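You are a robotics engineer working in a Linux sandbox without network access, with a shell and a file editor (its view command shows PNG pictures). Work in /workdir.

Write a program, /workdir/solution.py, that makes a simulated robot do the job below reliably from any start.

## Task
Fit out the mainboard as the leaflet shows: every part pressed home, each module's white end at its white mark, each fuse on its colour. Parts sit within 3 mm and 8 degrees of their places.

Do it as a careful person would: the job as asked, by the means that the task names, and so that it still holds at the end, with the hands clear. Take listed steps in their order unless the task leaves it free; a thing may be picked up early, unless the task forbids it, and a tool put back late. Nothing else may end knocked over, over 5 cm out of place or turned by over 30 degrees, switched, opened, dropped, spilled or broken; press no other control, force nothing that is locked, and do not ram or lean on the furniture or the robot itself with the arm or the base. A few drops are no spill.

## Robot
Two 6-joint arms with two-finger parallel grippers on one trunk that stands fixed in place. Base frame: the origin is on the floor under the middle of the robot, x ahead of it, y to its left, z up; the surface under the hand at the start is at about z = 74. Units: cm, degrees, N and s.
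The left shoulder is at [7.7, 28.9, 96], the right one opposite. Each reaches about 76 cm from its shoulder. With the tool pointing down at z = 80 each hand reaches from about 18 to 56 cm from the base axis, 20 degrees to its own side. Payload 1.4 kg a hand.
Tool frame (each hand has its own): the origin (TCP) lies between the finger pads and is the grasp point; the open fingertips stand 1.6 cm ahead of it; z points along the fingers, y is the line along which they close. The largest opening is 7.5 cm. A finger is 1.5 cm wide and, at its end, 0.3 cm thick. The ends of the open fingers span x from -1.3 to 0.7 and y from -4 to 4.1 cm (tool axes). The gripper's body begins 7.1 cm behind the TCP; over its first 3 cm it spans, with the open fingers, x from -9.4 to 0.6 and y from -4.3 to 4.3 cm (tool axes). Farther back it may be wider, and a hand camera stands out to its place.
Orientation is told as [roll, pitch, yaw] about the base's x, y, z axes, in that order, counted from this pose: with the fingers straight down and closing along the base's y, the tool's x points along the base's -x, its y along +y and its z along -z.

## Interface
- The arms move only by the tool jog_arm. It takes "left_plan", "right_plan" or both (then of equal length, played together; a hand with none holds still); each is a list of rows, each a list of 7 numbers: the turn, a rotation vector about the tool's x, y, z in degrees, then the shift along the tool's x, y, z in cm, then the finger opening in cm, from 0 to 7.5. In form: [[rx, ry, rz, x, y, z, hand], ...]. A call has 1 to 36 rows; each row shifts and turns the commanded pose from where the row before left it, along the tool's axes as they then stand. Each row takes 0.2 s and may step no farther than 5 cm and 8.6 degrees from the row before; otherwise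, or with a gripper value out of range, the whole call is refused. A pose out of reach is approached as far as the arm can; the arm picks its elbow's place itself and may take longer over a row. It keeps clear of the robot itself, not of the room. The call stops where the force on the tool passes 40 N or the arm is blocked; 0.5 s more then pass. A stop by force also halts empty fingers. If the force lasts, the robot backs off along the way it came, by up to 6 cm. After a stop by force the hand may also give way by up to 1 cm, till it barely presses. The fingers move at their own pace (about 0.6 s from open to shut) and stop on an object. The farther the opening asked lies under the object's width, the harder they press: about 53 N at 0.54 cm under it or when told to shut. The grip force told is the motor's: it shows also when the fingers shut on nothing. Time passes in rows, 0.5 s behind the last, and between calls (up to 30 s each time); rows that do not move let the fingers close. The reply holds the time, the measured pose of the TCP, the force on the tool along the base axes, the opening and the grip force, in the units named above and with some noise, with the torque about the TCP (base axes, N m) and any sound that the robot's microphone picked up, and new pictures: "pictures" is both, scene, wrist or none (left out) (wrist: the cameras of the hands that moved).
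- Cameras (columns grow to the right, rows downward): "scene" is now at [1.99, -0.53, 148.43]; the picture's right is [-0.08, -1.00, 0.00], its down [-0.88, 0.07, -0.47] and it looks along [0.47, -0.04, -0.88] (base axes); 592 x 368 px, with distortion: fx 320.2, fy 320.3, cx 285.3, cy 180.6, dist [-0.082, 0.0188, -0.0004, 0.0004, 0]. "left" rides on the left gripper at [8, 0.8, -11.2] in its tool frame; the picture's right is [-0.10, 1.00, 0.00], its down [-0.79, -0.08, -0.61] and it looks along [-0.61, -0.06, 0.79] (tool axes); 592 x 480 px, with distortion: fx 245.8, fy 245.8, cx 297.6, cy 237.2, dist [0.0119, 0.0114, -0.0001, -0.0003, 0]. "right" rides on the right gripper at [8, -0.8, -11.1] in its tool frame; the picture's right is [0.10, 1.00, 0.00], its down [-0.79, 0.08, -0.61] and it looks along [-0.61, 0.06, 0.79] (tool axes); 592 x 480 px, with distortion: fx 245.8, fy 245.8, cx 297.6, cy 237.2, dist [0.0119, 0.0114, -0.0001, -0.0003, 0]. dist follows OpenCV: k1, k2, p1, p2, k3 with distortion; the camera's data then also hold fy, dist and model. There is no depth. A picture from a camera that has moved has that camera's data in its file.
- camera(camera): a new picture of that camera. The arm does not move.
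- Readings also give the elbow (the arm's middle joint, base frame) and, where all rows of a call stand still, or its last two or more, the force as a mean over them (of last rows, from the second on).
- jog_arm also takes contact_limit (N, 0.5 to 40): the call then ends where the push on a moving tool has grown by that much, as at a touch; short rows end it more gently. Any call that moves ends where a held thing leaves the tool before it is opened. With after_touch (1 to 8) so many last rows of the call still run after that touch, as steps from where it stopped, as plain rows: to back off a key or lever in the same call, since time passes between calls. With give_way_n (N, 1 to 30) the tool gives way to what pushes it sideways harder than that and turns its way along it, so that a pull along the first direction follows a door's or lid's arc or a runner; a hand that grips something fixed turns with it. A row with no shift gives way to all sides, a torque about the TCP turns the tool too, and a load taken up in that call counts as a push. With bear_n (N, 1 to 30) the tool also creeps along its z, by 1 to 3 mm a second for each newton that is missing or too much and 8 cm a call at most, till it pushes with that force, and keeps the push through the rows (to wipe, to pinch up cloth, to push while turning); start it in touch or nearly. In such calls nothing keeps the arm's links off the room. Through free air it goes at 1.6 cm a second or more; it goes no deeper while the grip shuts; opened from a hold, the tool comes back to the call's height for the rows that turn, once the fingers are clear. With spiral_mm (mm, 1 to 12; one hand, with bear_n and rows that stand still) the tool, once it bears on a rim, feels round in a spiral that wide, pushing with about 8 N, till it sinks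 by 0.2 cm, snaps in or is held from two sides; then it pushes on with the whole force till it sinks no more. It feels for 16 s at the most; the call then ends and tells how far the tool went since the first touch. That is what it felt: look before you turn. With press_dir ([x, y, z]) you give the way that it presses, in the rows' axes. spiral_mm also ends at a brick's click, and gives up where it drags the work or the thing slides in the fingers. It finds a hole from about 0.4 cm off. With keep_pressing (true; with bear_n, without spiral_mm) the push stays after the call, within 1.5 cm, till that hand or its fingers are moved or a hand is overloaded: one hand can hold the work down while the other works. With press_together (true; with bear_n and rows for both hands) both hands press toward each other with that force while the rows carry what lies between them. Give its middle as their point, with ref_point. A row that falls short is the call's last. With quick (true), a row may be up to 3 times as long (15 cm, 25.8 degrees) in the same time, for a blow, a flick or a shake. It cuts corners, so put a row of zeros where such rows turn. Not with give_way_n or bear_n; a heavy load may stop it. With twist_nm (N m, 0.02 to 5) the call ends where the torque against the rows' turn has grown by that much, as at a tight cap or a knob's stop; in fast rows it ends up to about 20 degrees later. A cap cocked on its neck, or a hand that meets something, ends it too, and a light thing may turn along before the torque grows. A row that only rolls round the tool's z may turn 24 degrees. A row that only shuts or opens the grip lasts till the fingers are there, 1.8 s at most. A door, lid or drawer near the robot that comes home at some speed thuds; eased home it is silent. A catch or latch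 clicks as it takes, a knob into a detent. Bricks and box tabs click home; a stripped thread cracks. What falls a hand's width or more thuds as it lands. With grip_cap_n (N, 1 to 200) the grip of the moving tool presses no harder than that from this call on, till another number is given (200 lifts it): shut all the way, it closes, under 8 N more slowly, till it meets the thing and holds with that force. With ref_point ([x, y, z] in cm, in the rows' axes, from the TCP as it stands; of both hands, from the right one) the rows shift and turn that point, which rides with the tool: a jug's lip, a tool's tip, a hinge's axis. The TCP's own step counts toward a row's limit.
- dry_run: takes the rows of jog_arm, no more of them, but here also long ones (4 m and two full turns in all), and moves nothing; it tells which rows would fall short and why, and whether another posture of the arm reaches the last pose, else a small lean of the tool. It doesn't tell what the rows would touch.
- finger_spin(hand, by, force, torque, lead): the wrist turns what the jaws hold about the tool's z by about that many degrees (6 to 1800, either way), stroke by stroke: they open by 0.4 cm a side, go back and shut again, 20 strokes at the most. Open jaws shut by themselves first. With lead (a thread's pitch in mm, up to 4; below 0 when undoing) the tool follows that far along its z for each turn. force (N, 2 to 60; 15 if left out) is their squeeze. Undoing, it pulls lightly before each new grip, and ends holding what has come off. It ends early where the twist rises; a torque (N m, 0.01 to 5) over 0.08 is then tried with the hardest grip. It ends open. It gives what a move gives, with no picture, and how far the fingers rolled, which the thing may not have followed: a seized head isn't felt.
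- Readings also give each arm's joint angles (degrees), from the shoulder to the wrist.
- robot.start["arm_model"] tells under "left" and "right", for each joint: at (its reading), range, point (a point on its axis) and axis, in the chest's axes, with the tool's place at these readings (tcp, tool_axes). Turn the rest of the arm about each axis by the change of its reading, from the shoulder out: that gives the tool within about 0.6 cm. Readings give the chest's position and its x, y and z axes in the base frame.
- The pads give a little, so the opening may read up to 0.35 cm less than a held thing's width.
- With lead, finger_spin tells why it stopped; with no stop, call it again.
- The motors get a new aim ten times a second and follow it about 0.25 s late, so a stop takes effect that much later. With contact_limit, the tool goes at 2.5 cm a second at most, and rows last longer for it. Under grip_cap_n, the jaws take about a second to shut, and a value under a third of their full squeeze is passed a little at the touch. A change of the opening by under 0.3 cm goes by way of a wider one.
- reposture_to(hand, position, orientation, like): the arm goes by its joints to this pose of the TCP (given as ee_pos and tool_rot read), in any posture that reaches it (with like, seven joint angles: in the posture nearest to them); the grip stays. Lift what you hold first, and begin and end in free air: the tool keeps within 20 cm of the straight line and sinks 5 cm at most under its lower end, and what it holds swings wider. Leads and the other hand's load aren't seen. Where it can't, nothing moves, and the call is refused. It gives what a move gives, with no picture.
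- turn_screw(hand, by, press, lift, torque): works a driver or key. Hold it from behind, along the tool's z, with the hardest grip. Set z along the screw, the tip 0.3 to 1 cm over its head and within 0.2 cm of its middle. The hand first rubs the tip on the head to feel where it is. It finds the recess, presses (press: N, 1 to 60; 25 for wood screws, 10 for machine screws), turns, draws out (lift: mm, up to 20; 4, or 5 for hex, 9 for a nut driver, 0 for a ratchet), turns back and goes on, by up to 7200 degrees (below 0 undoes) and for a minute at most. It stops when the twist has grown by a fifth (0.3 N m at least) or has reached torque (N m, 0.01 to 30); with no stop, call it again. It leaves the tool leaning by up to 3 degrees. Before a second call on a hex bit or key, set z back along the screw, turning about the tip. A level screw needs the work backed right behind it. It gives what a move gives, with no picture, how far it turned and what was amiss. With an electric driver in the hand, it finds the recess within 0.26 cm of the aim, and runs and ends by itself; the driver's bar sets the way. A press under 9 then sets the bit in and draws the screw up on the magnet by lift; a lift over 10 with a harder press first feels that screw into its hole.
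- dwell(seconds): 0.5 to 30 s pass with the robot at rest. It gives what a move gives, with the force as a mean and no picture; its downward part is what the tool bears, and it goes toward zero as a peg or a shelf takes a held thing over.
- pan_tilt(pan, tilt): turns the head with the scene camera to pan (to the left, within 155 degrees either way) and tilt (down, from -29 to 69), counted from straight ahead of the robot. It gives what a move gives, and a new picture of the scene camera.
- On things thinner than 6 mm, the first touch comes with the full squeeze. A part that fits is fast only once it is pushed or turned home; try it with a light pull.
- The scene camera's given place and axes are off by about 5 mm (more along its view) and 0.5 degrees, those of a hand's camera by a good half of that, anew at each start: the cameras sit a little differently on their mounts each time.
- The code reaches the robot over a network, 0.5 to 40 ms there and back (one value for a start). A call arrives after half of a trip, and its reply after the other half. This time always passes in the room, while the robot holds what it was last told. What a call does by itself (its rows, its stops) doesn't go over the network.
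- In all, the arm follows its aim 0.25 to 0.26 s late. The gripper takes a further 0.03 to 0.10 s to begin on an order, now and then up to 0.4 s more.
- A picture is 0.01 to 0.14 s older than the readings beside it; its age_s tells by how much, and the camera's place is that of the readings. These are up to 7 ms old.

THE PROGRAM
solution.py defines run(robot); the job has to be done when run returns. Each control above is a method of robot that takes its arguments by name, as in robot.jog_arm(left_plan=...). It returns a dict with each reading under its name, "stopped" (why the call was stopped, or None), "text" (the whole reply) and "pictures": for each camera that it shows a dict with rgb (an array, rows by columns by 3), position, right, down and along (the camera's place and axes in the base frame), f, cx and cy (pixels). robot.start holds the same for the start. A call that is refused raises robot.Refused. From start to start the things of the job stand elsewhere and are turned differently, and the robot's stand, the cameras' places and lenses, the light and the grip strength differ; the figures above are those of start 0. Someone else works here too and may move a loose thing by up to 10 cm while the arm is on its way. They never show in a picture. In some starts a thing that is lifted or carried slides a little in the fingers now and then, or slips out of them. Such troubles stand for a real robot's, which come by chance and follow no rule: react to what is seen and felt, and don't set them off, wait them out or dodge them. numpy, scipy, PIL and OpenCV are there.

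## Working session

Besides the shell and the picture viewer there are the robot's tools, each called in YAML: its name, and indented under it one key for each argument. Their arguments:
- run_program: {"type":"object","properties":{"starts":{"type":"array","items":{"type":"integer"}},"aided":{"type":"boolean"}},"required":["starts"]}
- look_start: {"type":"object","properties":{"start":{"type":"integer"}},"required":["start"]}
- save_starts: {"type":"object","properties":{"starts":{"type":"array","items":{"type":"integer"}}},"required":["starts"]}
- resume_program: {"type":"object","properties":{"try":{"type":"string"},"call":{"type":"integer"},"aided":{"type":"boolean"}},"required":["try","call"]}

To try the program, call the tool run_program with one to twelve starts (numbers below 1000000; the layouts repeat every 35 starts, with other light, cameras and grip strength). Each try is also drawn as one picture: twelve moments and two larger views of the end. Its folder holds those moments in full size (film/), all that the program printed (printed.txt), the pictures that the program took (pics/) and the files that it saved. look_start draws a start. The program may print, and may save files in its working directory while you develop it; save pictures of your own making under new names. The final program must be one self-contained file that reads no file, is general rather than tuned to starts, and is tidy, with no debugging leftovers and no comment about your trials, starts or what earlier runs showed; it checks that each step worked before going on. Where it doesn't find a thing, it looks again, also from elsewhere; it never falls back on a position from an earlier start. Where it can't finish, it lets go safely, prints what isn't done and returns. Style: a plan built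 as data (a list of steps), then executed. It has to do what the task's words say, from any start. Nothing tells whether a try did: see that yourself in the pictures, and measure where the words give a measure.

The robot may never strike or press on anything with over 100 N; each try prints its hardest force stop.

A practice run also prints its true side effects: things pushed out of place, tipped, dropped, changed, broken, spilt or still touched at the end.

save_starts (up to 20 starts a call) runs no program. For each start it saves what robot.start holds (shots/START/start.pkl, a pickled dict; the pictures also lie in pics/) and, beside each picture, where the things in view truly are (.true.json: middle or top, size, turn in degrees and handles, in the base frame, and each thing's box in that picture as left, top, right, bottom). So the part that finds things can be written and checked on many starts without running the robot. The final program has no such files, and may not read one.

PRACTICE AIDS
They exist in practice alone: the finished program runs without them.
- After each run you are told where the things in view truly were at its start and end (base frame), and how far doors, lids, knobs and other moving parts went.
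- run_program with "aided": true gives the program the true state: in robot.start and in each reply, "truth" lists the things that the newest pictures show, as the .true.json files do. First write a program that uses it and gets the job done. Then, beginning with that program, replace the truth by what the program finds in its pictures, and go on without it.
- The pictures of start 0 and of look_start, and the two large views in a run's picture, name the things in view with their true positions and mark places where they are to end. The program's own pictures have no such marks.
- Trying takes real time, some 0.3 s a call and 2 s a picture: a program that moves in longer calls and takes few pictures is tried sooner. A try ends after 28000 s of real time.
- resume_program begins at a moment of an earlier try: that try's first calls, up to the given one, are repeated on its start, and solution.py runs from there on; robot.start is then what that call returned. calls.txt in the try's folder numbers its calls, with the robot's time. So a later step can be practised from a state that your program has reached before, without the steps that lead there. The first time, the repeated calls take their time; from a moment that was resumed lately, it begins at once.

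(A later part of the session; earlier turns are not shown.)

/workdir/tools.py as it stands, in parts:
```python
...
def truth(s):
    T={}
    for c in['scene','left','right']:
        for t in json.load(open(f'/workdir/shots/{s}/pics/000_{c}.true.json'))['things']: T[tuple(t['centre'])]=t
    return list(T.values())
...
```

```bash
cd /workdir && cat src/s5_plan.py src/s6_bench.py
```

```text
# ------------------------------------------------------------------------------------- planning

class Ground:
    """How high things stand over the table, on a grid, for checking where the hand has room."""

    CORNER, CELL, CELLS = np.array([0.0, -62.0]), 0.1, (900, 1240)
    MARGINS = (0.1, 0.3, 0.6, 1.0, 1.6)

    def __init__(self, things, clutter=None):
        heights = np.full(self.CELLS, -1000, "f4")
        for corners in sorted((c for shape, pose in things for c in carry(pose, shape.corners)), key=lambda c: c[:, 2].max()):
            cv2.fillConvexPoly(heights, cv2.convexHull(self.cells(corners)[:, ::-1].copy()), float(corners[:, 2].max()))
        if clutter is not None:
            heights = np.maximum(heights, cv2.resize(clutter, self.CELLS[::-1], interpolation=cv2.INTER_NEAREST))
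        layers = []
        for step in range(1, round(self.MARGINS[-1] / self.CELL) + 1):
            heights = cv2.dilate(heights, cv2.getStructuringElement((cv2.MORPH_RECT, cv2.MORPH_CROSS)[step % 2], (3, 3)))
            layers += [heights + margin for margin in self.MARGINS if round(margin / self.CELL) == step]
        self.layers = np.array(layers)

    def cells(self, points):
        return np.clip((points[..., :2] - self.CORNER) / self.CELL + 0.5, 0, np.array(self.CELLS) - 1).astype("i4")

    def height(self, points):
        """The height that keeps the widest margin at each point."""
        return self.layers[-1][tuple(np.moveaxis(self.cells(points), -1, 0))]

    def room(self, points):
        """For each set of points, how many of the margins all of them keep."""
        rows, columns = np.moveaxis(self.cells(points), -1, 0)
        return sum((points[..., 2] > layer[rows, columns]).all(-1).astype(int) for layer in self.layers)


def pointing(yaw, tilt, roll=0):
    """The tool's orientation; a tilt below zero lowers the camera and sends the fingers away from it."""
    return turn(Z * yaw) @ turn(Y * tilt) @ turn(X * roll) @ TOOL_DOWN


def hand_points(opening):
    return np.vstack([fingers(opening, pitch=0.45).edge_points, fingers(opening).points, HAND.edge_points, HAND.points])


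class Holds:
    """All the ways to take a kind of part: across its x or its y, from every side in steps of 6 degrees."""

    def __init__(self, kind):
        self.kind, tools, self.axes = kind, [], []
        for yaw, tilt in itertools.product((0, 90, 180, 270), range(-180, 180, 6)):
            tool = frame(kind.grip, pointing(yaw, tilt)) @ frame(-Z)
            for rest in RESTS[kind]:
                if self.natural(rest @ tool):
                    upright = rest[2, 2] > 0.99
                    short = (kind.lowest if upright else 0.02) - carry(rest @ tool, FINGERTIPS)[:, 2].min()
                    tool = shifted(tool, rest[2, :3] * (short if upright else max(short, 0)))
            if kind in FUSES.values() and abs(tilt) < 50:
                tool = shifted(tool, Z * max(0, kind.lowest - carry(tool, FINGERTIPS)[:, 2].min()))
            tools.append(tool)
            self.axes.append(1 - yaw // 90 % 2)
        self.tools, self.axes = np.array(tools), np.array(self.axes)

    @staticmethod
    def natural(tools):
        """Whether the fingers close about level and come from above."""
        tilt = np.degrees(np.arctan2(tools[..., 2, 0], -tools[..., 2, 2]))
        return (abs(tools[..., 2, 1]) < 0.42) & (tilt > -49.5) & (tilt < 43.5)

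    def opening(self, hold, play):
        return self.kind.widths[self.axes[hold]] + 2 * play

    def costs(self, poses, arms, ground, play):
        """For each pose of the part, each arm and each hold: how awkward it is; infinite where it can't be."""
        tools = np.asarray(poses)[:, None] @ self.tools
        costs = np.full((len(poses), len(arms), len(self.tools)), np.inf)
        for axis in (0, 1):
            where = np.nonzero(self.natural(tools) & (self.axes == axis))
            chosen = tools[where]
            ease = np.array([arm.ease(chosen) for arm in arms])
            reached = ease.max(0) > 0
            where, chosen, ease = tuple(index[reached] for index in where), chosen[reached], ease[:, reached]
            points = hand_points(self.kind.widths[axis] + 2 * play) @ chosen[:, :3, :3].transpose(0, 2, 1) + chosen[:, None, :3, 3]
            crowding = np.array([np.inf, 3, 1, 0.4, 0.1, 0])[ground.room(points)]
            lean = np.degrees(np.arccos(np.clip(-chosen[:, 2, 2], -1, 1)))
            cost = crowding + (lean / 45) ** 2 + 6 * abs(chosen[:, 2, 1]) + 1.5 * np.exp(-np.maximum(ease, 0) / 4)
            costs[where[0], :, where[1]] = np.where(ease > 0, cost, np.inf).T
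        return costs


HOLDS = {kind: Holds(kind) for kind in KINDS}
PICK_PLAY, RELEASE_PLAY = 0.8, 0.35  # how far each open finger stands off the part
REGRIP_COST = 2.5


def seatings(kind, seat):
    """The poses in which a part counts as seated."""
    return [seat] if kind.keyed else [seat, seat @ frame(rotation=turn(Z * 180))]


def free_spots(ground, table, board, count=14):
    """Some well spread places on the bare table, as roomy and as handy for the arms as can be had."""
    free = table & (cv2.resize(ground.layers[0], table.shape[::-1], interpolation=cv2.INTER_AREA) < -999)
    cell = Ground.CELL * Ground.CELLS[0] / len(free)
    room = cv2.distanceTransform(free.astype("u1"), cv2.DIST_L2, 5) * cell
    places = Ground.CORNER + cell * (np.moveaxis(np.indices(free.shape), 0, -1) + 0.5)
    merit = np.where(room > 3.2, np.minimum(room, 6) - 0.1 * norm(places - [36, board[1, 3] / 2]), -np.inf)
    spots = []
    while len(spots) < count and merit.max() > -np.inf:
        spots.append(places[np.unravel_index(merit.argmax(), merit.shape)])
        merit[norm(places - spots[-1]) < 5] = -np.inf
    return spots


def plan_move(part, seat, arms, ground, spots, penalties):
    """The next move toward a seat: (arm, hold, where to set the part down or None to plug it in, the seated pose).

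    `penalties` is added to the cost of each arm and hold with which the part could be taken now.
    """
    holds, kind = HOLDS[part.kind], part.kind
    take = holds.costs([part.pose], arms, ground, PICK_PLAY)[0] + penalties
    seats = seatings(kind, seat)
    plug_in = holds.costs([shifted(pose, Z * 0.3) for pose in seats], arms, ground, RELEASE_PLAY)
    plug_in += 6.0 * (holds.tools[:, 2, 0] < -0.5) if kind in FUSES.values() else 1.0 * (holds.axes == 0)
    finish, goal = plug_in.min(0), np.full(take.shape, -1)
    stops = []
    if (take + finish).min() > take.min() + finish.min() + REGRIP_COST:
        alike = max(RESTS[kind], key=lambda rest: rest[2, :3] @ part.pose[2, :3])
        rests = [alike] if alike[2, 2] > 0.99 or kind in FUSES.values() and abs(alike[2, 1]) > 0.9 else RESTS[kind]
        stops = [frame((*spot, TABLE), turn(Z * yaw)) @ rest for spot in spots for yaw in range(0, 360, 20) for rest in rests]
    if stops:
        handle = holds.costs(stops, arms, ground, PICK_PLAY)
        for _ in range(4):
            onward = handle + (handle + finish).min((1, 2))[:, None, None] + REGRIP_COST
            goal = np.where(onward.min(0) < finish, onward.argmin(0), goal)
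            finish = np.minimum(finish, onward.min(0))
    best = np.unravel_index((take + finish).argmin(), take.shape)
    P('plan', kind.name, 'cost', (take + finish)[best], 'take', take[best], 'stops', len(stops))  #D
    if np.isinf((take + finish)[best]):
        raise Trouble(f"no way to bring the {kind.name} to its socket")
    return arms[best[0]], best[1], stops[goal[best]] if goal[best] >= 0 else None, seats[plug_in[:, best[0], best[1]].argmin()]


# ---------------------------------------------------------------------------------------- bench

class Bench:
    """What is known of the table and the things on it, and how to move over it."""

    def __init__(self, robot):
        self.robot, self.arms = robot, [Arm(robot, "left"), Arm(robot, "right")]
        self.board, self.rack, self.clutter, self.table = None, None, None, None
        self.loose, self.seated, self.busy = [], [], None

    def fitted(self, board):
        return [(BOARD, board), *[(shape, board @ seat) for shape, seat in self.seated]]

    def things(self, but=None):
        rack = [] if self.rack is None else [(RACK, self.rack)]
        return [*self.fitted(self.board), *rack, *[part.thing for part in self.loose if part is not but]]

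    def travel(self, arm, pose, grip=None):
        """Take a hand to a pose, rising over whatever lies between, after parking the other."""
        if self.busy not in (None, arm):
            self.park(self.busy)
        self.busy = arm
        ground = Ground(self.things(), self.clutter)
        points = np.vstack([hand_points(arm.opening), *([carry(grip.held, grip.kind.shape.points)] if grip else [])])
        route = arm.route(pose)
        swept = np.array([carry(step, points) for step in route])
        lifts = (np.maximum(ground.height(swept), TABLE + 3.5) + 0.5 - swept[..., 2]).max(1).clip(0)
        route = [shifted(step, Z * lift) for step, lift in zip(route, maximum_filter1d(lifts, 7))]
        arm.rebase()
        arm.move(*route[:-1:2], route[-1], pose, pace=4.8, rest=1)
        arm.rebase()

    def park(self, arm):
        self.busy = arm
        self.travel(arm, frame((25, 38 * np.sign(arm.linkage.points[0, 1]), TABLE + 24), TOOL_DOWN))
        self.busy = None

    def see_board(self, view, guesses, others=()):
        """The board's pose as a view has it."""
        guess = guesses[0]
        found = fit(BOARD, guess, [view], [*self.fitted(guess)[1:], *others], [0.6, 0.6, 0.6, 1, 1, 1], (10, 7, 5, 3, 2, 2))
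        P('  board', found.share, found.count, twist_between(guess, found.pose))  #D
        return found.pose

    def confirm(self, view, part):
        found = identify(view, part.middle, TABLE, [part.kind], self.things(part), 1.5)
        P('confirm', found.quality, twist_between(part.pose, found.pose)); snap(G, view, [found.thing], 'hover')  #D
        options = seatings(part.kind, found.pose)
        pose = min(options, key=lambda pose: norm(twist_between(part.pose, pose)[3:]))
        change, part.pose = twist_between(part.pose, pose), pose
        return norm(change[3:]) < 12
```

```bash
cd /workdir && cat src/s7_job.py
```

```text
# ------------------------------------------------------------------------------------------ job

@dataclass(frozen=True)
class Step:
    name: str
    kind: Kind
    at: tuple  # the socket's middle on the board

    @property
    def seat(self):
        return frame((*self.at, self.kind.rim - self.kind.depth))


PLAN = [
    Step("screen module", SCREEN, (-4.2, 4.3)),
    Step("processor module", PROCESSOR, (-4.0, 8.5)),
    *[Step(f"driver module {n}", DRIVER, (1.2, y)) for n, y in enumerate(AXES_Y, 1)],
    *[Step(f"relay {n}", RELAY, (x, -0.5)) for n, x in enumerate(RELAY_X, 1)],
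    *[Step(f"{colour} fuse", FUSES[colour], (-4.0, y)) for colour, y in FUSE_Y.items()],
    *[Step(f"terminal plug {n}", PLUG, (5.55, y)) for n, y in enumerate(AXES_Y, 1)],
]


def sight_slack(view, point, along, across, angle):
    """A fit's slack that differs along the line of sight, where a picture tells least, and across it."""
    ray = unit(point - view.eye)
    slack = np.diag([across ** 2] * 3 + [angle ** 2] * 3)
    slack[:3, :3] += (along ** 2 - across ** 2) * np.outer(ray, ray)
    return slack


def foot(shape, pose):
    return carry(pose, shape.points)[:, 2].min()


class Grip:
    """A part in a hand."""

    def __init__(self, arm, kind, axis, pose):
        """`axis` is the part's own axis along which the flat pads hold it square and in their middle."""
        self.arm, self.kind, self.axis = arm, kind, axis
        held = inverse(arm.tool) @ pose
        way = held[:3, axis] * np.sign(held[1, axis])
        pivot = carry(held, kind.grip)
        self.held = frame(pivot * [1, 0, 1], turn(np.degrees(np.cross(way, Y)))) @ frame(-pivot) @ held

    @property
    def pose(self):
        return self.arm.tool @ self.held

    def tool_for(self, pose):
        return pose @ inverse(self.held)

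    def refit(self, view, others, along, across, angle):
        """Fit the part in the hand, letting it slide and pivot between the pads."""
        shape, closing = self.kind.shape, self.arm.tool[:3, 1]
        tightness = np.linalg.inv(sight_slack(view, carry(self.pose, shape.middle), along, across, angle))
        tightness[:3, :3] += np.outer(closing, closing) / 0.04 ** 2
        tightness[3:, 3:] += (np.eye(3) - np.outer(closing, closing)) / 0.4 ** 2
        return fit(shape, self.pose, [view], others, np.linalg.inv(tightness), (4, 3, 2, 2))

    def check(self, view, others):
        """See whether the part still sits in the fingers as it did."""
        if self.arm.gap < 0.25:
            raise Trouble(f"the {self.kind.name} is not in the hand")
        kept, moved = self.refit(view, others, 0.002, 0.004, 0.1), self.refit(view, others, 0.04, 0.2, 2)
        P('  held', kept.share, moved.share, moved.count, twist_between(self.pose, moved.pose), 'gap', self.arm.gap)  #D
        if moved.share > kept.share + 0.12:
            self.held = inverse(self.arm.tool) @ moved.pose

    def let_go(self):
        self.arm.move(rest=1)
        self.arm.set_opening(self.arm.gap + 2 * RELEASE_PLAY + 0.1)
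        self.arm.rebase()
        self.arm.move(shifted(self.arm.tool, Z * 3), pace=0.9, rest=1)


class Job(Bench):
    """Moves the parts from the table into their sockets."""

    def take(self, arm, part, hold):
        """Pick a part up; give the grip, or None if the part is no longer as it was thought to be."""
        shape, holds = part.kind.shape, HOLDS[part.kind]

        def target():
            return part.pose @ holds.tools[hold]

        def tips_at(height):
            return shifted(target(), Z * (height - carry(target(), FINGERTIPS)[:, 2].min()))

        def look(tag):
            view = arm.look()
            found = fit(shape, part.pose, [view], others, sight_slack(view, part.middle, 0.3, 0.3, 1.5), (6, 4, 3, 2, 2))
            P(tag, found.share, found.count, twist_between(part.pose, found.pose), 'foot', foot(shape, found.pose), 'tips over foot', carry(arm.tool, FINGERTIPS)[:, 2].min() - foot(shape, found.pose), 'F', arm.lift, 'off', twist_between(found.pose @ holds.tools[hold], arm.tool)); snap(G, view, [(shape, found.pose)], tag); dump(tag, (part.kind.name, view, arm.tool, arm.gap, found.pose, others))  #D
            part.pose = found.pose

        arm.opening = min(holds.opening(hold, PICK_PLAY + 0.8), WIDEST)
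        self.travel(arm, shifted(target(), Z * 5.5))
        if not self.confirm(arm.look(), part):
            return None
        arm.opening = holds.opening(hold, PICK_PLAY)
        others = self.things(part)
        arm.move(tips_at(carry(part.pose, shape.points)[:, 2].max() + 0.5), pace=1, rest=1)
        look('over')
        arm.rebase()
        tips = carry(target(), FINGERTIPS)[:, 2]
        if tips.min() < foot(shape, part.pose) + 0.25:
            for _ in range(3):
                arm.press(tips_at(foot(shape, part.pose) - 0.1), FINGERTIPS[tips.argmin()], [2, 4], rise=1.5)
                look('felt')
                if norm(twist_between(target(), arm.tool)[:2]) < 0.2:
                    break
                arm.move(tips_at(foot(shape, part.pose) + 1.5), rest=1)
                arm.rebase()
            arm.move(rest=1)
        else:
            arm.move(shifted(target(), Z * 0.1), pace=0.4, rest=1)
            for _ in range(3):
                if twist_between(target(), arm.tool)[2] < 0.15:
                    break
                arm.rebase()
                arm.move(target(), pace=0.3, rest=1)
            look('ready')  #D
        grip = Grip(arm, part.kind, holds.axes[hold], part.pose)
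        self.loose.remove(part)
        arm.set_opening(0)
        arm.rebase()
        arm.move(shifted(arm.tool, Z * 3), pace=1, rest=1)
        view = arm.look()
        found = grip.refit(view, others, 0.15, 0.25, 2)
        P('held', found.share, found.count, twist_between(grip.pose, found.pose), 'gap', arm.gap); snap(G, view, [(shape, found.pose)], 'held'); dump('held', (part.kind.name, view, arm.tool, arm.gap, found.pose, others))  #D
        grip.held = inverse(arm.tool) @ found.pose
        return grip

    def set_down(self, grip, pose):
        """Put a held part on the table."""
        arm, kind = grip.arm, grip.kind
        self.travel(arm, grip.tool_for(shifted(pose, Z * 2)), grip)
        grip.check(arm.look(), self.things())
        arm.press(grip.tool_for(shifted(pose, -Z * 0.3)), carry(grip.held @ inverse(pose), (*carry(pose, kind.shape.middle)[:2], TABLE)), [2, 4], rise=1.5)
        P('set down', arm.lift, twist_between(pose, grip.pose))  #D
        self.loose.append(Part(kind, shifted(pose, (grip.pose - pose)[:3, 3] * [1, 1, 0])))
        grip.let_go()

    def gauge(self, grip, seat, guesses, tag):
        """The board as seen from here, how far the held part is from its seat, and the line of sight to it."""
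        arm, kind = grip.arm, grip.kind
        view = arm.look()
        seen = self.see_board(view, [guess(view) for guess in guesses], [(kind.shape, grip.pose)])
        grip.check(view, self.fitted(seen))
        off = twist_between(seat, inverse(seen) @ grip.pose)
        P(tag, 'off', off, 'F', arm.lift, true_near(carry(grip.pose, kind.shape.middle))); snap(G, view, [(kind.shape, grip.pose), (BOARD, seen)], tag); dump(tag, (kind.name, view, arm.tool, arm.gap, grip.pose, self.fitted(seen), seat))  #D
        return seen, off, unit(carry(grip.pose, kind.shape.middle) - view.eye) @ seen[:3, :3]

    def plug_in(self, grip, seat):
        """Line a held part up over its socket, push it in and let go; `seat` is its pose on the board."""
        arm, kind, bias = grip.arm, grip.kind, np.zeros(6)

        def goal(height):
            return grip.tool_for(board @ frame(seat[:3, 3] + bias[:3] + Z * height, turn(bias[3:]) @ seat[:3, :3]))

        def nearest(off, ray, low, high):
            """The least distance from the socket's axis, between two heights, that the picture allows."""
            places = off[:3] + np.linspace(-0.3, 0.3, 13)[:, None] * ray
            return np.hypot(norm(places[:, :2]), places[:, 2] - places[:, 2].clip(low, high)).min()

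        self.travel(arm, grip.tool_for(self.board @ shifted(seat, Z * (kind.depth + 2))), grip)
        board = self.gauge(grip, seat, [lambda view: self.board], 'high')[0]
        for attempt in range(10):
            arm.press(goal(kind.depth - 0.15), grip.held[:3, 3], np.linspace(0.5, 5, 10), rise=2.2, stir=0.3, twist=1)
            seen, off, ray = self.gauge(grip, seat, [lambda view: board], 'peck')
            if nearest(off, ray, 0, kind.depth + 0.05) < 0.17:
                to_hand = inverse(arm.tool) @ shifted(seen, Z * 0.25)
                arm.press(goal(kind.depth - 0.3), grip.held[:3, 3], [10, 15, 20, 24])
                seen, pushed, its_ray = self.gauge(grip, seat, [lambda view: arm.tool @ to_hand], 'push')
                if nearest(pushed, its_ray, 0, 0.1) < 0.15:
                    break
            if off[2] > kind.depth - 0.35:
                off[:3] += ray * np.clip((kind.depth - off[2]) / ray[2], -0.3, 0.3)
            bias -= off * [0.8, 0.8, 0, 0.6, 0.6, 0.6]
        else:
            raise Trouble(f"the {kind.name} does not enter its socket")
        arm.press(goal(0), grip.held[:3, 3], [10, 0])
        grip.let_go()
        return board

    def standing_out(self, arm, kind, seat, board):
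        """How far the highest corner of a plugged part stands above where it belongs, and the board as seen."""
        view = arm.look()
        board = self.see_board(view, [board], [(kind.shape, board @ seat)])
        fits = [fit(kind.shape, board @ shifted(seat, Z * rise), [view], self.fitted(board), [0.02, 0.02, 0.2, 2, 2, 1], (3, 2, 2))
                for rise in (0, 0.25, 0.5)]
        found = max(fits, key=lambda found: found.share)
        P('seated?', found.share, found.count, twist_between(board @ seat, found.pose), true_near(carry(found.pose, kind.shape.middle))); snap(G, view, [(kind.shape, found.pose), (BOARD, board)], 'seated'); dump('seated', (kind.name, view, arm.tool, arm.gap, found.pose, self.fitted(board), seat))  #D
        return (inverse(board) @ found.pose - seat)[2, 3], board

    def press_home(self, arm, kind, seat, board):
        """Press on a plugged part's top with the shut fingers."""
        top = carry(board @ seat, (kind.grip[0], 0, kind.shape.high[2]))
        poses = [frame(top, pointing(yaw, tilt)) for tilt in range(0, -49, -6) for yaw in (0, -30, 30)]
        pose = next((pose for pose in poses if arm.ease(pose @ frame(-1.6 * Z)) > 4), frame(top, arm.tool[:3, :3]))
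        tips = FINGERTIPS @ pose[:3, :3].T
        pose = shifted(pose, -(tips.mean(0) if np.ptp(tips[:, 2]) < 0.05 else tips[tips[:, 2].argmin()]))
        arm.opening = 0
        arm.move(shifted(arm.tool, Z * 1.0), shifted(pose, Z * 2), pace=3)
        shift = (self.see_board(arm.look(), [board], [(kind.shape, board @ seat)]) - board) @ np.r_[seat[:3, 3], 1]
        pose = shifted(pose, shift[:3])
        arm.rebase()
        arm.press(pose, (0, 0, 1.6), [8, 16, 24], rise=1.5)
        snap(G, arm.look(), [(kind.shape, board @ seat)], 'press')  #D
        arm.move()
        arm.opening = 4.5
        arm.move(shifted(pose, Z * 2))

    def do(self, step):
        for _ in range(6):
            part = next(part for part in self.loose if part.kind is step.kind)
            ground = Ground(self.things(part), self.clutter)
            arm, hold, stop, seat = plan_move(part, self.board @ step.seat, self.arms, ground, free_spots(ground, self.table, self.board), 0)
            T = part.pose @ HOLDS[part.kind].tools[hold]; P('=====', step.name, arm.side, 'axis', HOLDS[part.kind].axes[hold], 'tilt', np.degrees(np.arctan2(T[2, 0], -T[2, 2])), part.middle, 'stop', None if stop is None else stop[:2, 3])  #D
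            grip = self.take(arm, part, hold)
            if grip and stop is not None:
                self.set_down(grip, stop)
                self.loose.insert(0, self.loose.pop())
            elif grip:
                seat = inverse(self.board) @ seat
                board = self.plug_in(grip, seat)
                for _ in range(2):
                    height, board = self.standing_out(arm, step.kind, seat, board)
                    if height < 9.07:
                        break
                    self.press_home(arm, step.kind, seat, board)
                self.seated.append((step.kind.shape, seat))
                return
```

```bash
cd /workdir && cat e1.py e3.py dbg.py build.py tools.py; cat y4.py; ls; ls runs shots | head -80
```

```text
import pickle
KN={k.name:k for k in KINDS}; KN['blue relay']=RELAY
def held_at(yaw, tilt, roll=0):
    return turn(Z*yaw) @ turn(Y*tilt) @ turn(X*roll) @ TOOL_DOWN
def park(arm):
    arm.swing(frame([24, 38*(1 if arm.side=='left' else -1), 100], TOOL_DOWN), TABLE+10)
def board_views(arm, board, count=7):
    poses=[]
    for yaw,tilt,roll,d,u,w in itertools.product(range(-75,76,25),(20,5,-10,-25),(-20,0,20),(24,32,42),(-.5,0,.5),(-.4,-.1)):
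        R=held_at(yaw,tilt,roll); cam=frame((0,0,0),R)@arm.mount
        if u and w>-.3: continue
        ray=cam[:3,:3]@unit(np.array([u,w,1]))
        p=frame(board[:3,3]-ray*d-cam[:3,3],R)
        if ray[2]<-.6 and carry(p,HAND.points)[:,2].min()>TABLE+9 and p[0,3]>22 and p[1,3]*(1 if arm.side=='left' else -1)>-12: poses.append(p)
    poses=np.array(poses); poses=poses[arm.ease(poses)>6]; q=arm.angles(poses)*[2,2,2,1,1,.4]
    chosen=[norm(q-q.mean(0)).argmin()]
    while len(chosen)<count: chosen.append(norm(q[:,None]-q[chosen]).min(1).argmax())
    P('views',len(poses),arm.angles(poses[chosen]))
    return poses[chosen]
def setup(robot):
    arms=[Arm(robot,'left'),Arm(robot,'right')]
    for a in arms:
        a.find_fingers([robot.start['pictures'][a.side]]); park(a)
    r=robot.pan_tilt(pan=0,tilt=58); c=r['pictures']['scene']; T=r['truth']
    f=locate_board(View(c,camera_pose(c)),frame([50,0,TABLE]),14); rough=board=frame([*f.pose[:2,3],TABLE],turn(Z*turn_of(f.pose)[2])); P('board',board[:3,3],f.share)
    S=[]
    for a in arms:
        pics=[]
        for p in board_views(a,board):
            a.swing(p,TABLE+9); pics.append(a.picture()); v=a.view(pics[-1])
            f=locate_board(v,board,4); P(a.side,'share',f.share,f.count,twist_between(board,f.pose))
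            if f.share>.6 and f.count>150:
                S.append((a,a.read,inverse(v.pose)@f.pose)); board=calibrate(arms,rough,S)
        f=a.find_fingers(pics); P('fingers',f.pose[:3,3],f.share); board=calibrate(arms,rough,S); P(a.errors,board[:3,3],turn_of(board))
        park(a)
    for a,read,seen in S: P(twist_between(a.corrected(read,a.errors)@a.mount@seen,board))
    pickle.dump(([(a.errors,a.mount,a.given_mount,a.linkage) for a in arms],board,T),open('state.pkl','wb')) if 0 else pickle.dump(([(a.errors,a.mount,a.given_mount) for a in arms],board,T),open('state.pkl','wb'))
    return arms,board,T

import pickle
KN={k.name:k for k in KINDS}; KN['blue relay']=RELAY
class Fake:
    def __init__(s,robot,n=0):
        s.__dict__['r']=robot; st=pickle.load(open(f'/workdir/shots/{n}/start.pkl','rb')); s.start={**st,**{k:v for k,v in robot.start.items() if k!='pictures'}}
    def __getattr__(s,n): return getattr(s.r,n)
def tpart(t,d):
    k=KN[t['name']]; R=turn(Z*(t['yaw']+90)); c=carry(d,t['centre'])
    if t['tilt']>45: return Part(k,frame([*c[:2],74],R)@max(RESTS[k],key=lambda r:r[2,1]))
    return Part(k,frame([*c[:2],74],R))
def load(robot,d):
    job=Job(robot); A,board,T=pickle.load(open(f'/workdir/runs/{d}/state.pkl','rb'))
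    for a,x in zip(job.arms,A): a.errors,a.mount,a.given_mount=x
    job.board=board; d=board@inverse(frame([48,-9.5,74])); job.loose=[tpart(t,d) for t in T if t['name'] in KN]
    job.table=np.zeros((180,248),bool); job.table[int((board[0,3]-25)*2):int((board[0,3]+18)*2),int((board[1,3]+62-22)*2):int((board[1,3]+62+25)*2)]=True
    job.rack=frame([30,-9.5,74])
    return job
import numpy as np,pickle,cv2,os,time,sys
np.set_printoptions(precision=2,suppress=True,linewidth=220)
OUT=None; N=[0]; T0=time.time(); LAST={}; SN=[0]; ON=[False]
def P(*a):
    global OUT
    if not ON[0]: return
    if OUT is None: OUT=open('out.txt','a')
    print(f'[{N[0]}]',*[f'{x:.2f}' if isinstance(x,(float,np.floating)) else x for x in a],file=OUT,flush=True)
class Rec:
    def __init__(s,r):
        s.r=r; s.start=r.start; s.Refused=r.Refused; s.f=open('log.txt','a'); LAST.update(r.start); ON[0]=True; N[0]=0; SN[0]=0
        global OUT; OUT=None
        os.makedirs('snap',exist_ok=True)
    def __getattr__(s,name):
        def call(**k):
            t=time.time(); r=getattr(s.r,name)(**k); N[0]+=1; LAST.update(r)
            h='left' if 'left_plan' in k or k.get('camera')=='left' else 'right'
            extra=[l for l in r['text'].split('\n') if l.split(':')[0] not in r and 'allow a turn' not in l]
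            pl=k.get(h+'_plan'); o={a:b for a,b in k.items() if 'plan' not in a and a!='pictures'}
            if name=='jog_arm': print(N[0],h[0],len(pl),np.sum(pl,0)[:6],'g%.2f'%pl[-1][6],o,'->',r[h+'_ee_pos'],r[h+'_tool_rot'],'F',r[h+'_ft_force'],'g',r[h+'_finger_gap'],r[h+'_finger_force'],r['stopped'],'t',r['time'],'%.1fs'%(time.time()-t),extra,file=s.f,flush=True)
            else: print(N[0],name,o,'t',r.get('time'),'%.1fs'%(time.time()-t),file=s.f,flush=True)
            if name=='jog_arm' and (o or r['stopped'] or extra): P('   call',o,r['stopped'],extra,'F',r[h+'_ft_force'])
            return r
        return call
def snap(G,v,things,txt='',half=None,n=300):
    if not ON[0]: return
    shape,pose=things[0]; c,z=v.project(G['carry'](pose,shape.middle)); h=half or max(shape.radius*1.6,3.0)*v.f/z; S=n/2/h
    M=np.array([[S,0,n/2-S*c[0]],[0,S,n/2-S*c[1]]]); im=cv2.warpAffine(v.rgb,M,(n,n),flags=cv2.INTER_CUBIC); im=((np.clip(im,0,255)/255)**.7*255).astype('u1')[:,:,::-1].copy()
    for i,(shape,pose) in enumerate(things):
        e=G['find_edges'](v,shape,pose,things[:i]+things[i+1:],2)
        for u,o,w in zip(v.project(G['carry'](pose,shape.edge_points[e.index]))[0],e.offset,e.weight):
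            p=M@[*u,1]; cv2.circle(im,(int(p[0]*8),int(p[1]*8)),5,(0,255,0) if w>0 and abs(o)<.7 else (255,0,255),-1,cv2.LINE_AA,3)
    if v.own_hand: im=im[::-1,::-1].copy()
    txt=f'{N[0]} {txt}'; cv2.putText(im,txt,(2,13),0,.42,(0,0,0),3); cv2.putText(im,txt,(2,13),0,.42,(255,255,255),1)
    SN[0]+=1; cv2.imwrite(f'snap/{N[0]:04d}_{SN[0]:03d}.png',im)
def dump(name,obj):
    if not ON[0]: return
    def enc(o):
        t=type(o).__name__
        if t=='View': return dict(view=1,rgb=cv2.imencode('.png',np.clip(o.rgb*.8+.5,0,255).astype('u1'))[1],pose=o.pose,f=o.f,centre=o.centre,size=o.size,own_hand=enc(o.own_hand),covered=np.packbits(o.covered))
        if t=='Shape': return dict(shape=1,paints=o.paints,corners=o.corners)
        if t in('list','tuple'): return [enc(x) for x in o]
        return o
    pickle.dump(enc(obj),open(f'snap/{N[0]:04d}_{name}.pkl','wb'))
def true_near(p):
    T=LAST.get('truth') or []
    if not T: return None
    t=min(T,key=lambda t:np.linalg.norm(np.array(t['centre'])-p)); return t['name'],t['centre'],t['yaw'],t['tilt']
import glob,sys,re
s=''.join(open(f).read() for f in sorted(glob.glob('/workdir/src/s[0-9]_*.py'))).rstrip()+'\n'
open('/workdir/sol.py','w').write(s)
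if len(sys.argv)>1:
    if sys.argv[1]=='final': s=''.join(l for l in s.splitlines(True) if not l.rstrip().endswith('#D'))
    elif sys.argv[1]!='dev': s+=open(sys.argv[1]).read()
    open('/workdir/solution.py','w').write(s)
from sol import *
import pickle,json,time
from mont import mont
from kin import rpy
np.set_printoptions(precision=2,suppress=True,linewidth=200)
def campose(c): return frame(c['position'],squared_up(np.array([c['right'],c['down'],c['along']]).T))
def show(v,shape,pose,others=(),n=230,half=None,R=2,txt=''):
    e=find_edges(v,shape,pose,others,R); c,z=v.project(carry(pose,shape.middle)); h=half or shape.radius*1.4*v.f/z; S=n/2/h
    M=np.array([[S,0,n/2-S*c[0]],[0,S,n/2-S*c[1]]]); im=cv2.warpAffine(v.rgb,M,(n,n),flags=cv2.INTER_CUBIC); im=((np.clip(im,0,255)/255)**.7*255).astype('u1')[:,:,::-1].copy()
    for u,o,w in zip(v.project(carry(pose,shape.edge_points[e.index]))[0],e.offset,e.weight):
        p=M@[*u,1]; cv2.circle(im,(int(p[0]*8),int(p[1]*8)),6,(0,255,0) if w>0 and abs(o)<.7 else (255,0,255),-1,cv2.LINE_AA,3)
    if v.own_hand: im=im[::-1,::-1].copy()
    cv2.putText(im,txt,(2,13),0,.42,(0,0,0),3); cv2.putText(im,txt,(2,13),0,.42,(255,255,255),1); return im
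def truth(s):
    T={}
    for c in['scene','left','right']:
        for t in json.load(open(f'/workdir/shots/{s}/pics/000_{c}.true.json'))['things']: T[tuple(t['centre'])]=t
    return list(T.values())
KN={k.name:k for k in KINDS}; KN['blue relay']=RELAY

SH={}
def undump(f):
    def dec(o):
        if isinstance(o,dict) and 'view' in o:
            v=View.__new__(View); v.rgb=cv2.imdecode(o['rgb'],1).astype('f4')/.8; v.pose,v.f,v.centre,v.size=o['pose'],o['f'],o['centre'],o['size']
            v.own_hand=dec(o['own_hand']); v.covered=np.unpackbits(o['covered']).reshape(v.rgb.shape[:2])>0; return v
        if isinstance(o,dict) and 'shape' in o:
            if len(o['paints'])==len(BOARD.paints): return BOARD
            k=o['corners'].tobytes()+o['paints'].tobytes()
            if k not in SH: SH[k]=Shape(list(zip(o['paints'],o['corners'])),2)
            return SH[k]
        if isinstance(o,list): return [dec(x) for x in o]
        return o
    return dec(pickle.load(open(f,'rb')))
from tools import *
import glob,sys
ims=[]
for f in sys.argv[1:]:
    d=undump(f); k=KN[d[0]]; v,p,oth=d[1],d[4],d[5]
    c,z=v.project(carry(p,k.shape.middle)); h=k.shape.radius*1.15*v.f/z
    ims.append(show(v,k.shape,p,oth,n=400,half=h,txt=f.split('/')[-1])); 
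    ims.append(show(v,k.shape,shifted(p,Z*100),oth,n=400,half=h) if 0 else None)
    S=200/h; M=np.array([[S,0,200-S*c[0]],[0,S,200-S*c[1]]]); im=cv2.warpAffine(v.rgb,M,(400,400),flags=cv2.INTER_LANCZOS4); ims[-1]=((np.clip(im,0,255)/255)**.55*255).astype('u1')[::-1,::-1,::-1].copy()
mont(ims[::2]+ims[1::2],'v/a.png',len(ims)//2)
__pycache__
ba2.pkl
ba2.py
ba3.pkl
ba3.py
boardm.py
build.py
cal2.py
cams0.pkl
dbg.py
dev.py
e1.py
e2.py
e3.py
eng.py
kin.py
mont.py
old
pics
pm.py
runs
shots
sol.py
solution.py
src
start0
t1.pkl
t1.py
t2.py
t3.py
t4.py
t5.py
tools.py
v
vis0.py
x0.py
x1.py
y1.py
y2.py
y3.py
y4.py
y5.py
runs:
002_start4
004_start0
005_start0
006_start0
007_start3
008_start0
009_start0
010_start0
011_start0
012_start0
013_start0
014_start0
015_start0
016_start0
017_start0
018_start0
019_start0
020_start0
021_start0

shots:
0
1
10
11
12
13
14
15
16
17
18
19
2
20
21
22
23
24
25
26
27
28
29
3
30
31
32
33
34
35
4
5
6
7
8
9
```

```bash
cd /workdir && cat mont.py && ls start0/pics shots/3 shots/3/pics && python3 -c "
from tools import *
for t in truth(3): print({k:v for k,v in t.items() if k not in('box',)})
" && ls runs/010_start0 runs/010_start0/pics | head -60
```

```text
import sys,cv2,numpy as np
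def mont(files,out,cols=3,scale=1,rot=False,crop=None):
    ims=[]
    for f in files:
        im=cv2.imread(f) if isinstance(f,str) else f
        if crop: im=im[crop[1]:crop[3],crop[0]:crop[2]]
        if rot: im=im[::-1,::-1]
        im=cv2.resize(im,None,fx=scale,fy=scale,interpolation=cv2.INTER_CUBIC if scale>=1 else cv2.INTER_AREA)
        if isinstance(f,str): cv2.putText(im,f.split('/')[-1][:-4],(3,14),0,.5,(0,255,255),1)
        ims.append(im)
    h=max(i.shape[0] for i in ims); w=max(i.shape[1] for i in ims)
    cols=min(cols,len(ims)); rows=(len(ims)+cols-1)//cols
    M=np.zeros((rows*h,cols*w,3),np.uint8)
    for k,i in enumerate(ims): M[k//cols*h:k//cols*h+i.shape[0],k%cols*w:k%cols*w+i.shape[1]]=i
    cv2.imwrite(out,M)
if __name__=='__main__':
    import argparse
    p=argparse.ArgumentParser(); p.add_argument('f',nargs='+'); p.add_argument('-o',default='/workdir/v/a.png'); p.add_argument('-c',type=int,default=3); p.add_argument('-s',type=float,default=1); p.add_argument('-r',action='store_true'); p.add_argument('-x',type=int,nargs=4)
    a=p.parse_args(); mont(a.f,a.o,a.c,a.s,a.r,a.x)
shots/3:
pics
start.pkl

shots/3/pics:
000_left.json
000_left.png
000_left.true.json
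000_right.json
000_right.png
000_right.true.json
000_scene.json
000_scene.png
000_scene.true.json

start0/pics:
000_left.json
000_left.png
000_right.json
000_right.png
000_scene.json
000_scene.png
{'name': 'processor module', 'centre': [54.4, 24.1, 74.7], 'size': [1.8, 4.4, 1.4], 'yaw': -64.0, 'tilt': 0, 'foot_top_z': [74.0, 75.4]}
{'name': 'screen module', 'centre': [65.2, 6.6, 74.7], 'size': [2.8, 2.8, 1.4], 'yaw': -58.0, 'tilt': 0, 'foot_top_z': [74.0, 75.4]}
{'name': 'driver module', 'centre': [40.3, 16.9, 75.1], 'size': [1.5, 2.1, 2.3], 'yaw': -70.0, 'tilt': 0, 'foot_top_z': [74.0, 76.3]}
{'name': 'driver module', 'centre': [33.2, 20.7, 75.1], 'size': [1.5, 2.1, 2.3], 'yaw': 128.0, 'tilt': 0, 'foot_top_z': [74.0, 76.3]}
{'name': 'driver module', 'centre': [56.4, 19.6, 75.1], 'size': [1.5, 2.1, 2.3], 'yaw': 104.0, 'tilt': 0, 'foot_top_z': [74.0, 76.3]}
{'name': 'driver module', 'centre': [41.5, 11.6, 75.1], 'size': [1.5, 2.1, 2.3], 'yaw': 179.0, 'tilt': 0, 'foot_top_z': [74.0, 76.3]}
{'name': 'driver module', 'centre': [41.8, 20.5, 75.1], 'size': [1.5, 2.1, 2.3], 'yaw': -100.0, 'tilt': 0, 'foot_top_z': [74.0, 76.3]}
{'name': 'blue relay', 'centre': [36.0, 12.6, 75.1], 'size': [1.9, 1.5, 2.2], 'yaw': 178.0, 'tilt': 0, 'foot_top_z': [74.0, 76.1]}
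{'name': 'blue relay', 'centre': [63.0, -4.6, 75.1], 'size': [1.9, 1.5, 2.2], 'yaw': -147.0, 'tilt': 0, 'foot_top_z': [74.0, 76.1]}
{'name': 'red fuse', 'centre': [31.1, 0.9, 74.2], 'size': [0.6, 1.9, 1.9], 'yaw': -82.0, 'tilt': 87, 'foot_top_z': [73.9, 74.6]}
{'name': 'blue fuse', 'centre': [30.7, -14.3, 74.2], 'size': [0.6, 1.9, 1.9], 'yaw': -98.0, 'tilt': 87, 'foot_top_z': [73.9, 74.6]}
{'name': 'yellow fuse', 'centre': [31.4, 10.4, 74.2], 'size': [0.6, 1.9, 1.9], 'yaw': 61.0, 'tilt': 87, 'foot_top_z': [73.9, 74.6]}
{'name': 'terminal plug', 'centre': [68.2, -15.6, 75.0], 'size': [2.1, 1.3, 2.0], 'yaw': -122.0, 'tilt': 0, 'foot_top_z': [74.0, 76.0]}
{'name': 'terminal plug', 'centre': [34.9, -9.2, 75.0], 'size': [2.1, 1.3, 2.0], 'yaw': -10.0, 'tilt': 0, 'foot_top_z': [74.0, 76.0]}
{'name': 'terminal plug', 'centre': [36.2, -14.9, 75.0], 'size': [2.1, 1.3, 2.0], 'yaw': 6.0, 'tilt': 0, 'foot_top_z': [74.0, 76.0]}
{'name': 'terminal plug', 'centre': [62.6, -12.6, 75.0], 'size': [2.1, 1.3, 2.0], 'yaw': -17.0, 'tilt': 0, 'foot_top_z': [74.0, 76.0]}
runs/010_start0:
calls.txt
film
film.png
log.txt
out.txt
pics
printed.txt
snap
solution.py
state.pkl

runs/010_start0/pics:
000_left.json
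000_left.png
000_right.json
000_right.png
000_scene.json
000_scene.png
003_scene.json
003_scene.png
005_left.json
005_left.png
008_left.json
008_left.png
011_left.json
011_left.png
014_left.json
014_left.png
017_left.json
017_left.png
020_left.json
020_left.png
023_left.json
023_left.png
027_right.json
027_right.png
030_right.json
030_right.png
033_right.json
033_right.png
036_right.json
036_right.png
039_right.json
039_right.png
042_right.json
042_right.png
044_right.json
044_right.png
```

View /workdir/start0/pics/000_scene.png

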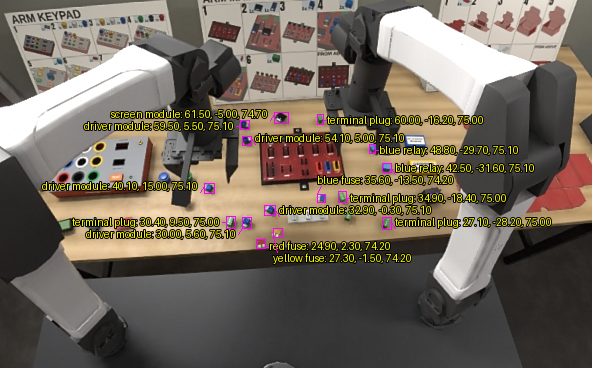

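```bash
cd /workdir && python3 mont.py runs/010_start0/pics/003_scene.png -s 2.4 -c 1 -o v/a.png && python3 mont.py runs/010_start0/pics/0{05,08,11,14,27,30}_*.png -r -c 3 -s 0.9 -o v/b.png; cat runs/010_start0/out.txt | head -70
```

```text
[3] board [48.24 -8.3  74.  ] 0.89
[3] views 115 [[ 38.53  34.88  74.49  48.38  89.63  61.84]
 [ 48.91  -4.64 125.63  40.34 102.36  95.1 ]
 [ 38.77  59.39  44.18  68.54  59.3  -38.53]
 [ 13.3    6.41 122.46  40.79  63.84  69.27]
 [ 75.06  33.12  78.92  57.99 110.01   0.07]
 [  5.02  40.7   73.15  73.08  62.81  31.9 ]
 [ 51.52   7.5  102.89  46.46  80.31 -21.48]]
[5] left share 0.89 824 [-1.24 -1.46 -0.21 -2.54  4.26  0.97]
[7] left share 0.91 899 [-0.17 -0.21 -0.23  0.04  0.36 -0.2 ]
[9] left share 0.89 744 [-0.07 -0.08  0.1   0.16 -0.07 -0.17]
[11] left share 0.93 894 [ 0.03  0.15 -0.42  0.24 -0.05  0.04]
[13] left share 0.91 874 [-0.12 -0.43  0.33 -0.28  0.58 -0.27]
[15] left share 0.94 916 [-0.4   0.16 -0.23  0.15 -0.06  0.05]
[17] left share 0.92 852 [-0.12  0.15 -0.18  0.05  0.46 -0.17]
[17] fingers [-0.    0.01  0.03] 0.81
[17] [ 0.87 -0.33  0.6  -1.78  4.29 -1.72  0.67  0.07 -0.07  0.01  0.16  0.13  0.06] [48.85 -8.97 73.85] [ 0.    0.   -0.12]
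[18] views 221 [[ 31.5   24.22  96.32  50.91  95.2   31.12]
 [ -4.8  -25.15 148.41  43.19  65.27  76.75]
 [ -2.37  45.63  43.45  75.03  70.45 -49.61]
 [-20.47  12.93 114.44  59.8   62.87  31.36]
 [ 34.39  53.55  55.88  57.94 119.22 101.62]
 [ 63.05  -3.8  125.38  44.44 107.51 -12.33]
 [ 20.44 -12.83 121.64  56.07  69.86 -51.85]]
[20] right share 0.93 794 [ 0.    0.96  1.22  1.67 -3.52  0.09]
[22] right share 0.93 961 [-0.15 -1.12  1.23  0.09  0.18 -0.08]
[24] right share 0.88 881 [ 0.29 -0.31 -0.3  -0.53 -0.52  0.24]
[26] right share 0.90 831 [-0.05 -0.3  -0.23  0.15  0.16  0.05]
[28] right share 0.84 662 [ 0.2   0.08  0.23  0.35 -0.33 -0.15]
[30] right share 0.91 941 [0.03 0.15 0.25 0.6  0.04 0.33]
[32] right share 0.92 812 [-0.09 -0.11 -0.18  0.58  0.28  0.05]
[32] fingers [-0.    0.01  0.01] 0.85
[32] [-2.51  0.26  0.79  2.88 -0.63 -0.18  0.77  0.14  0.05  0.06  0.02 -0.07 -0.04] [ 47.19 -10.85  73.8 ] [ 0.    0.   -2.19]
[33] [-0.04 -0.02 -0.04  0.17 -0.29 -0.08]
[33] [-0.04  0.08  0.06  0.18 -0.48  0.12]
[33] [-0.07 -0.11 -0.13  0.12 -0.09  0.09]
[33] [-0.12 -0.02  0.16  0.1  -0.09  0.01]
[33] [ 0.08  0.21 -0.27  0.4  -0.64  0.26]
[33] [ 0.15 -0.17  0.17 -0.16  0.06  0.03]
[33] [ 0.02 -0.1   0.04  0.13 -0.34  0.18]
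[33] [ 0.02 -0.08  0.   -0.2  -0.15 -0.1 ]
[33] [ 0.11  0.1  -0.02 -0.36 -0.59 -0.01]
[33] [-0.03  0.06  0.06  0.05  0.06 -0.29]
[33] [ 0.02  0.11  0.11 -0.27 -0.06 -0.06]
[33] [-0.11  0.02 -0.15 -0.25  0.03  0.17]
[33] [-0.02 -0.1  -0.22 -0.49 -0.04 -0.21]
[33] [ 0.05  0.07  0.11 -0.49 -0.19 -0.03]
```

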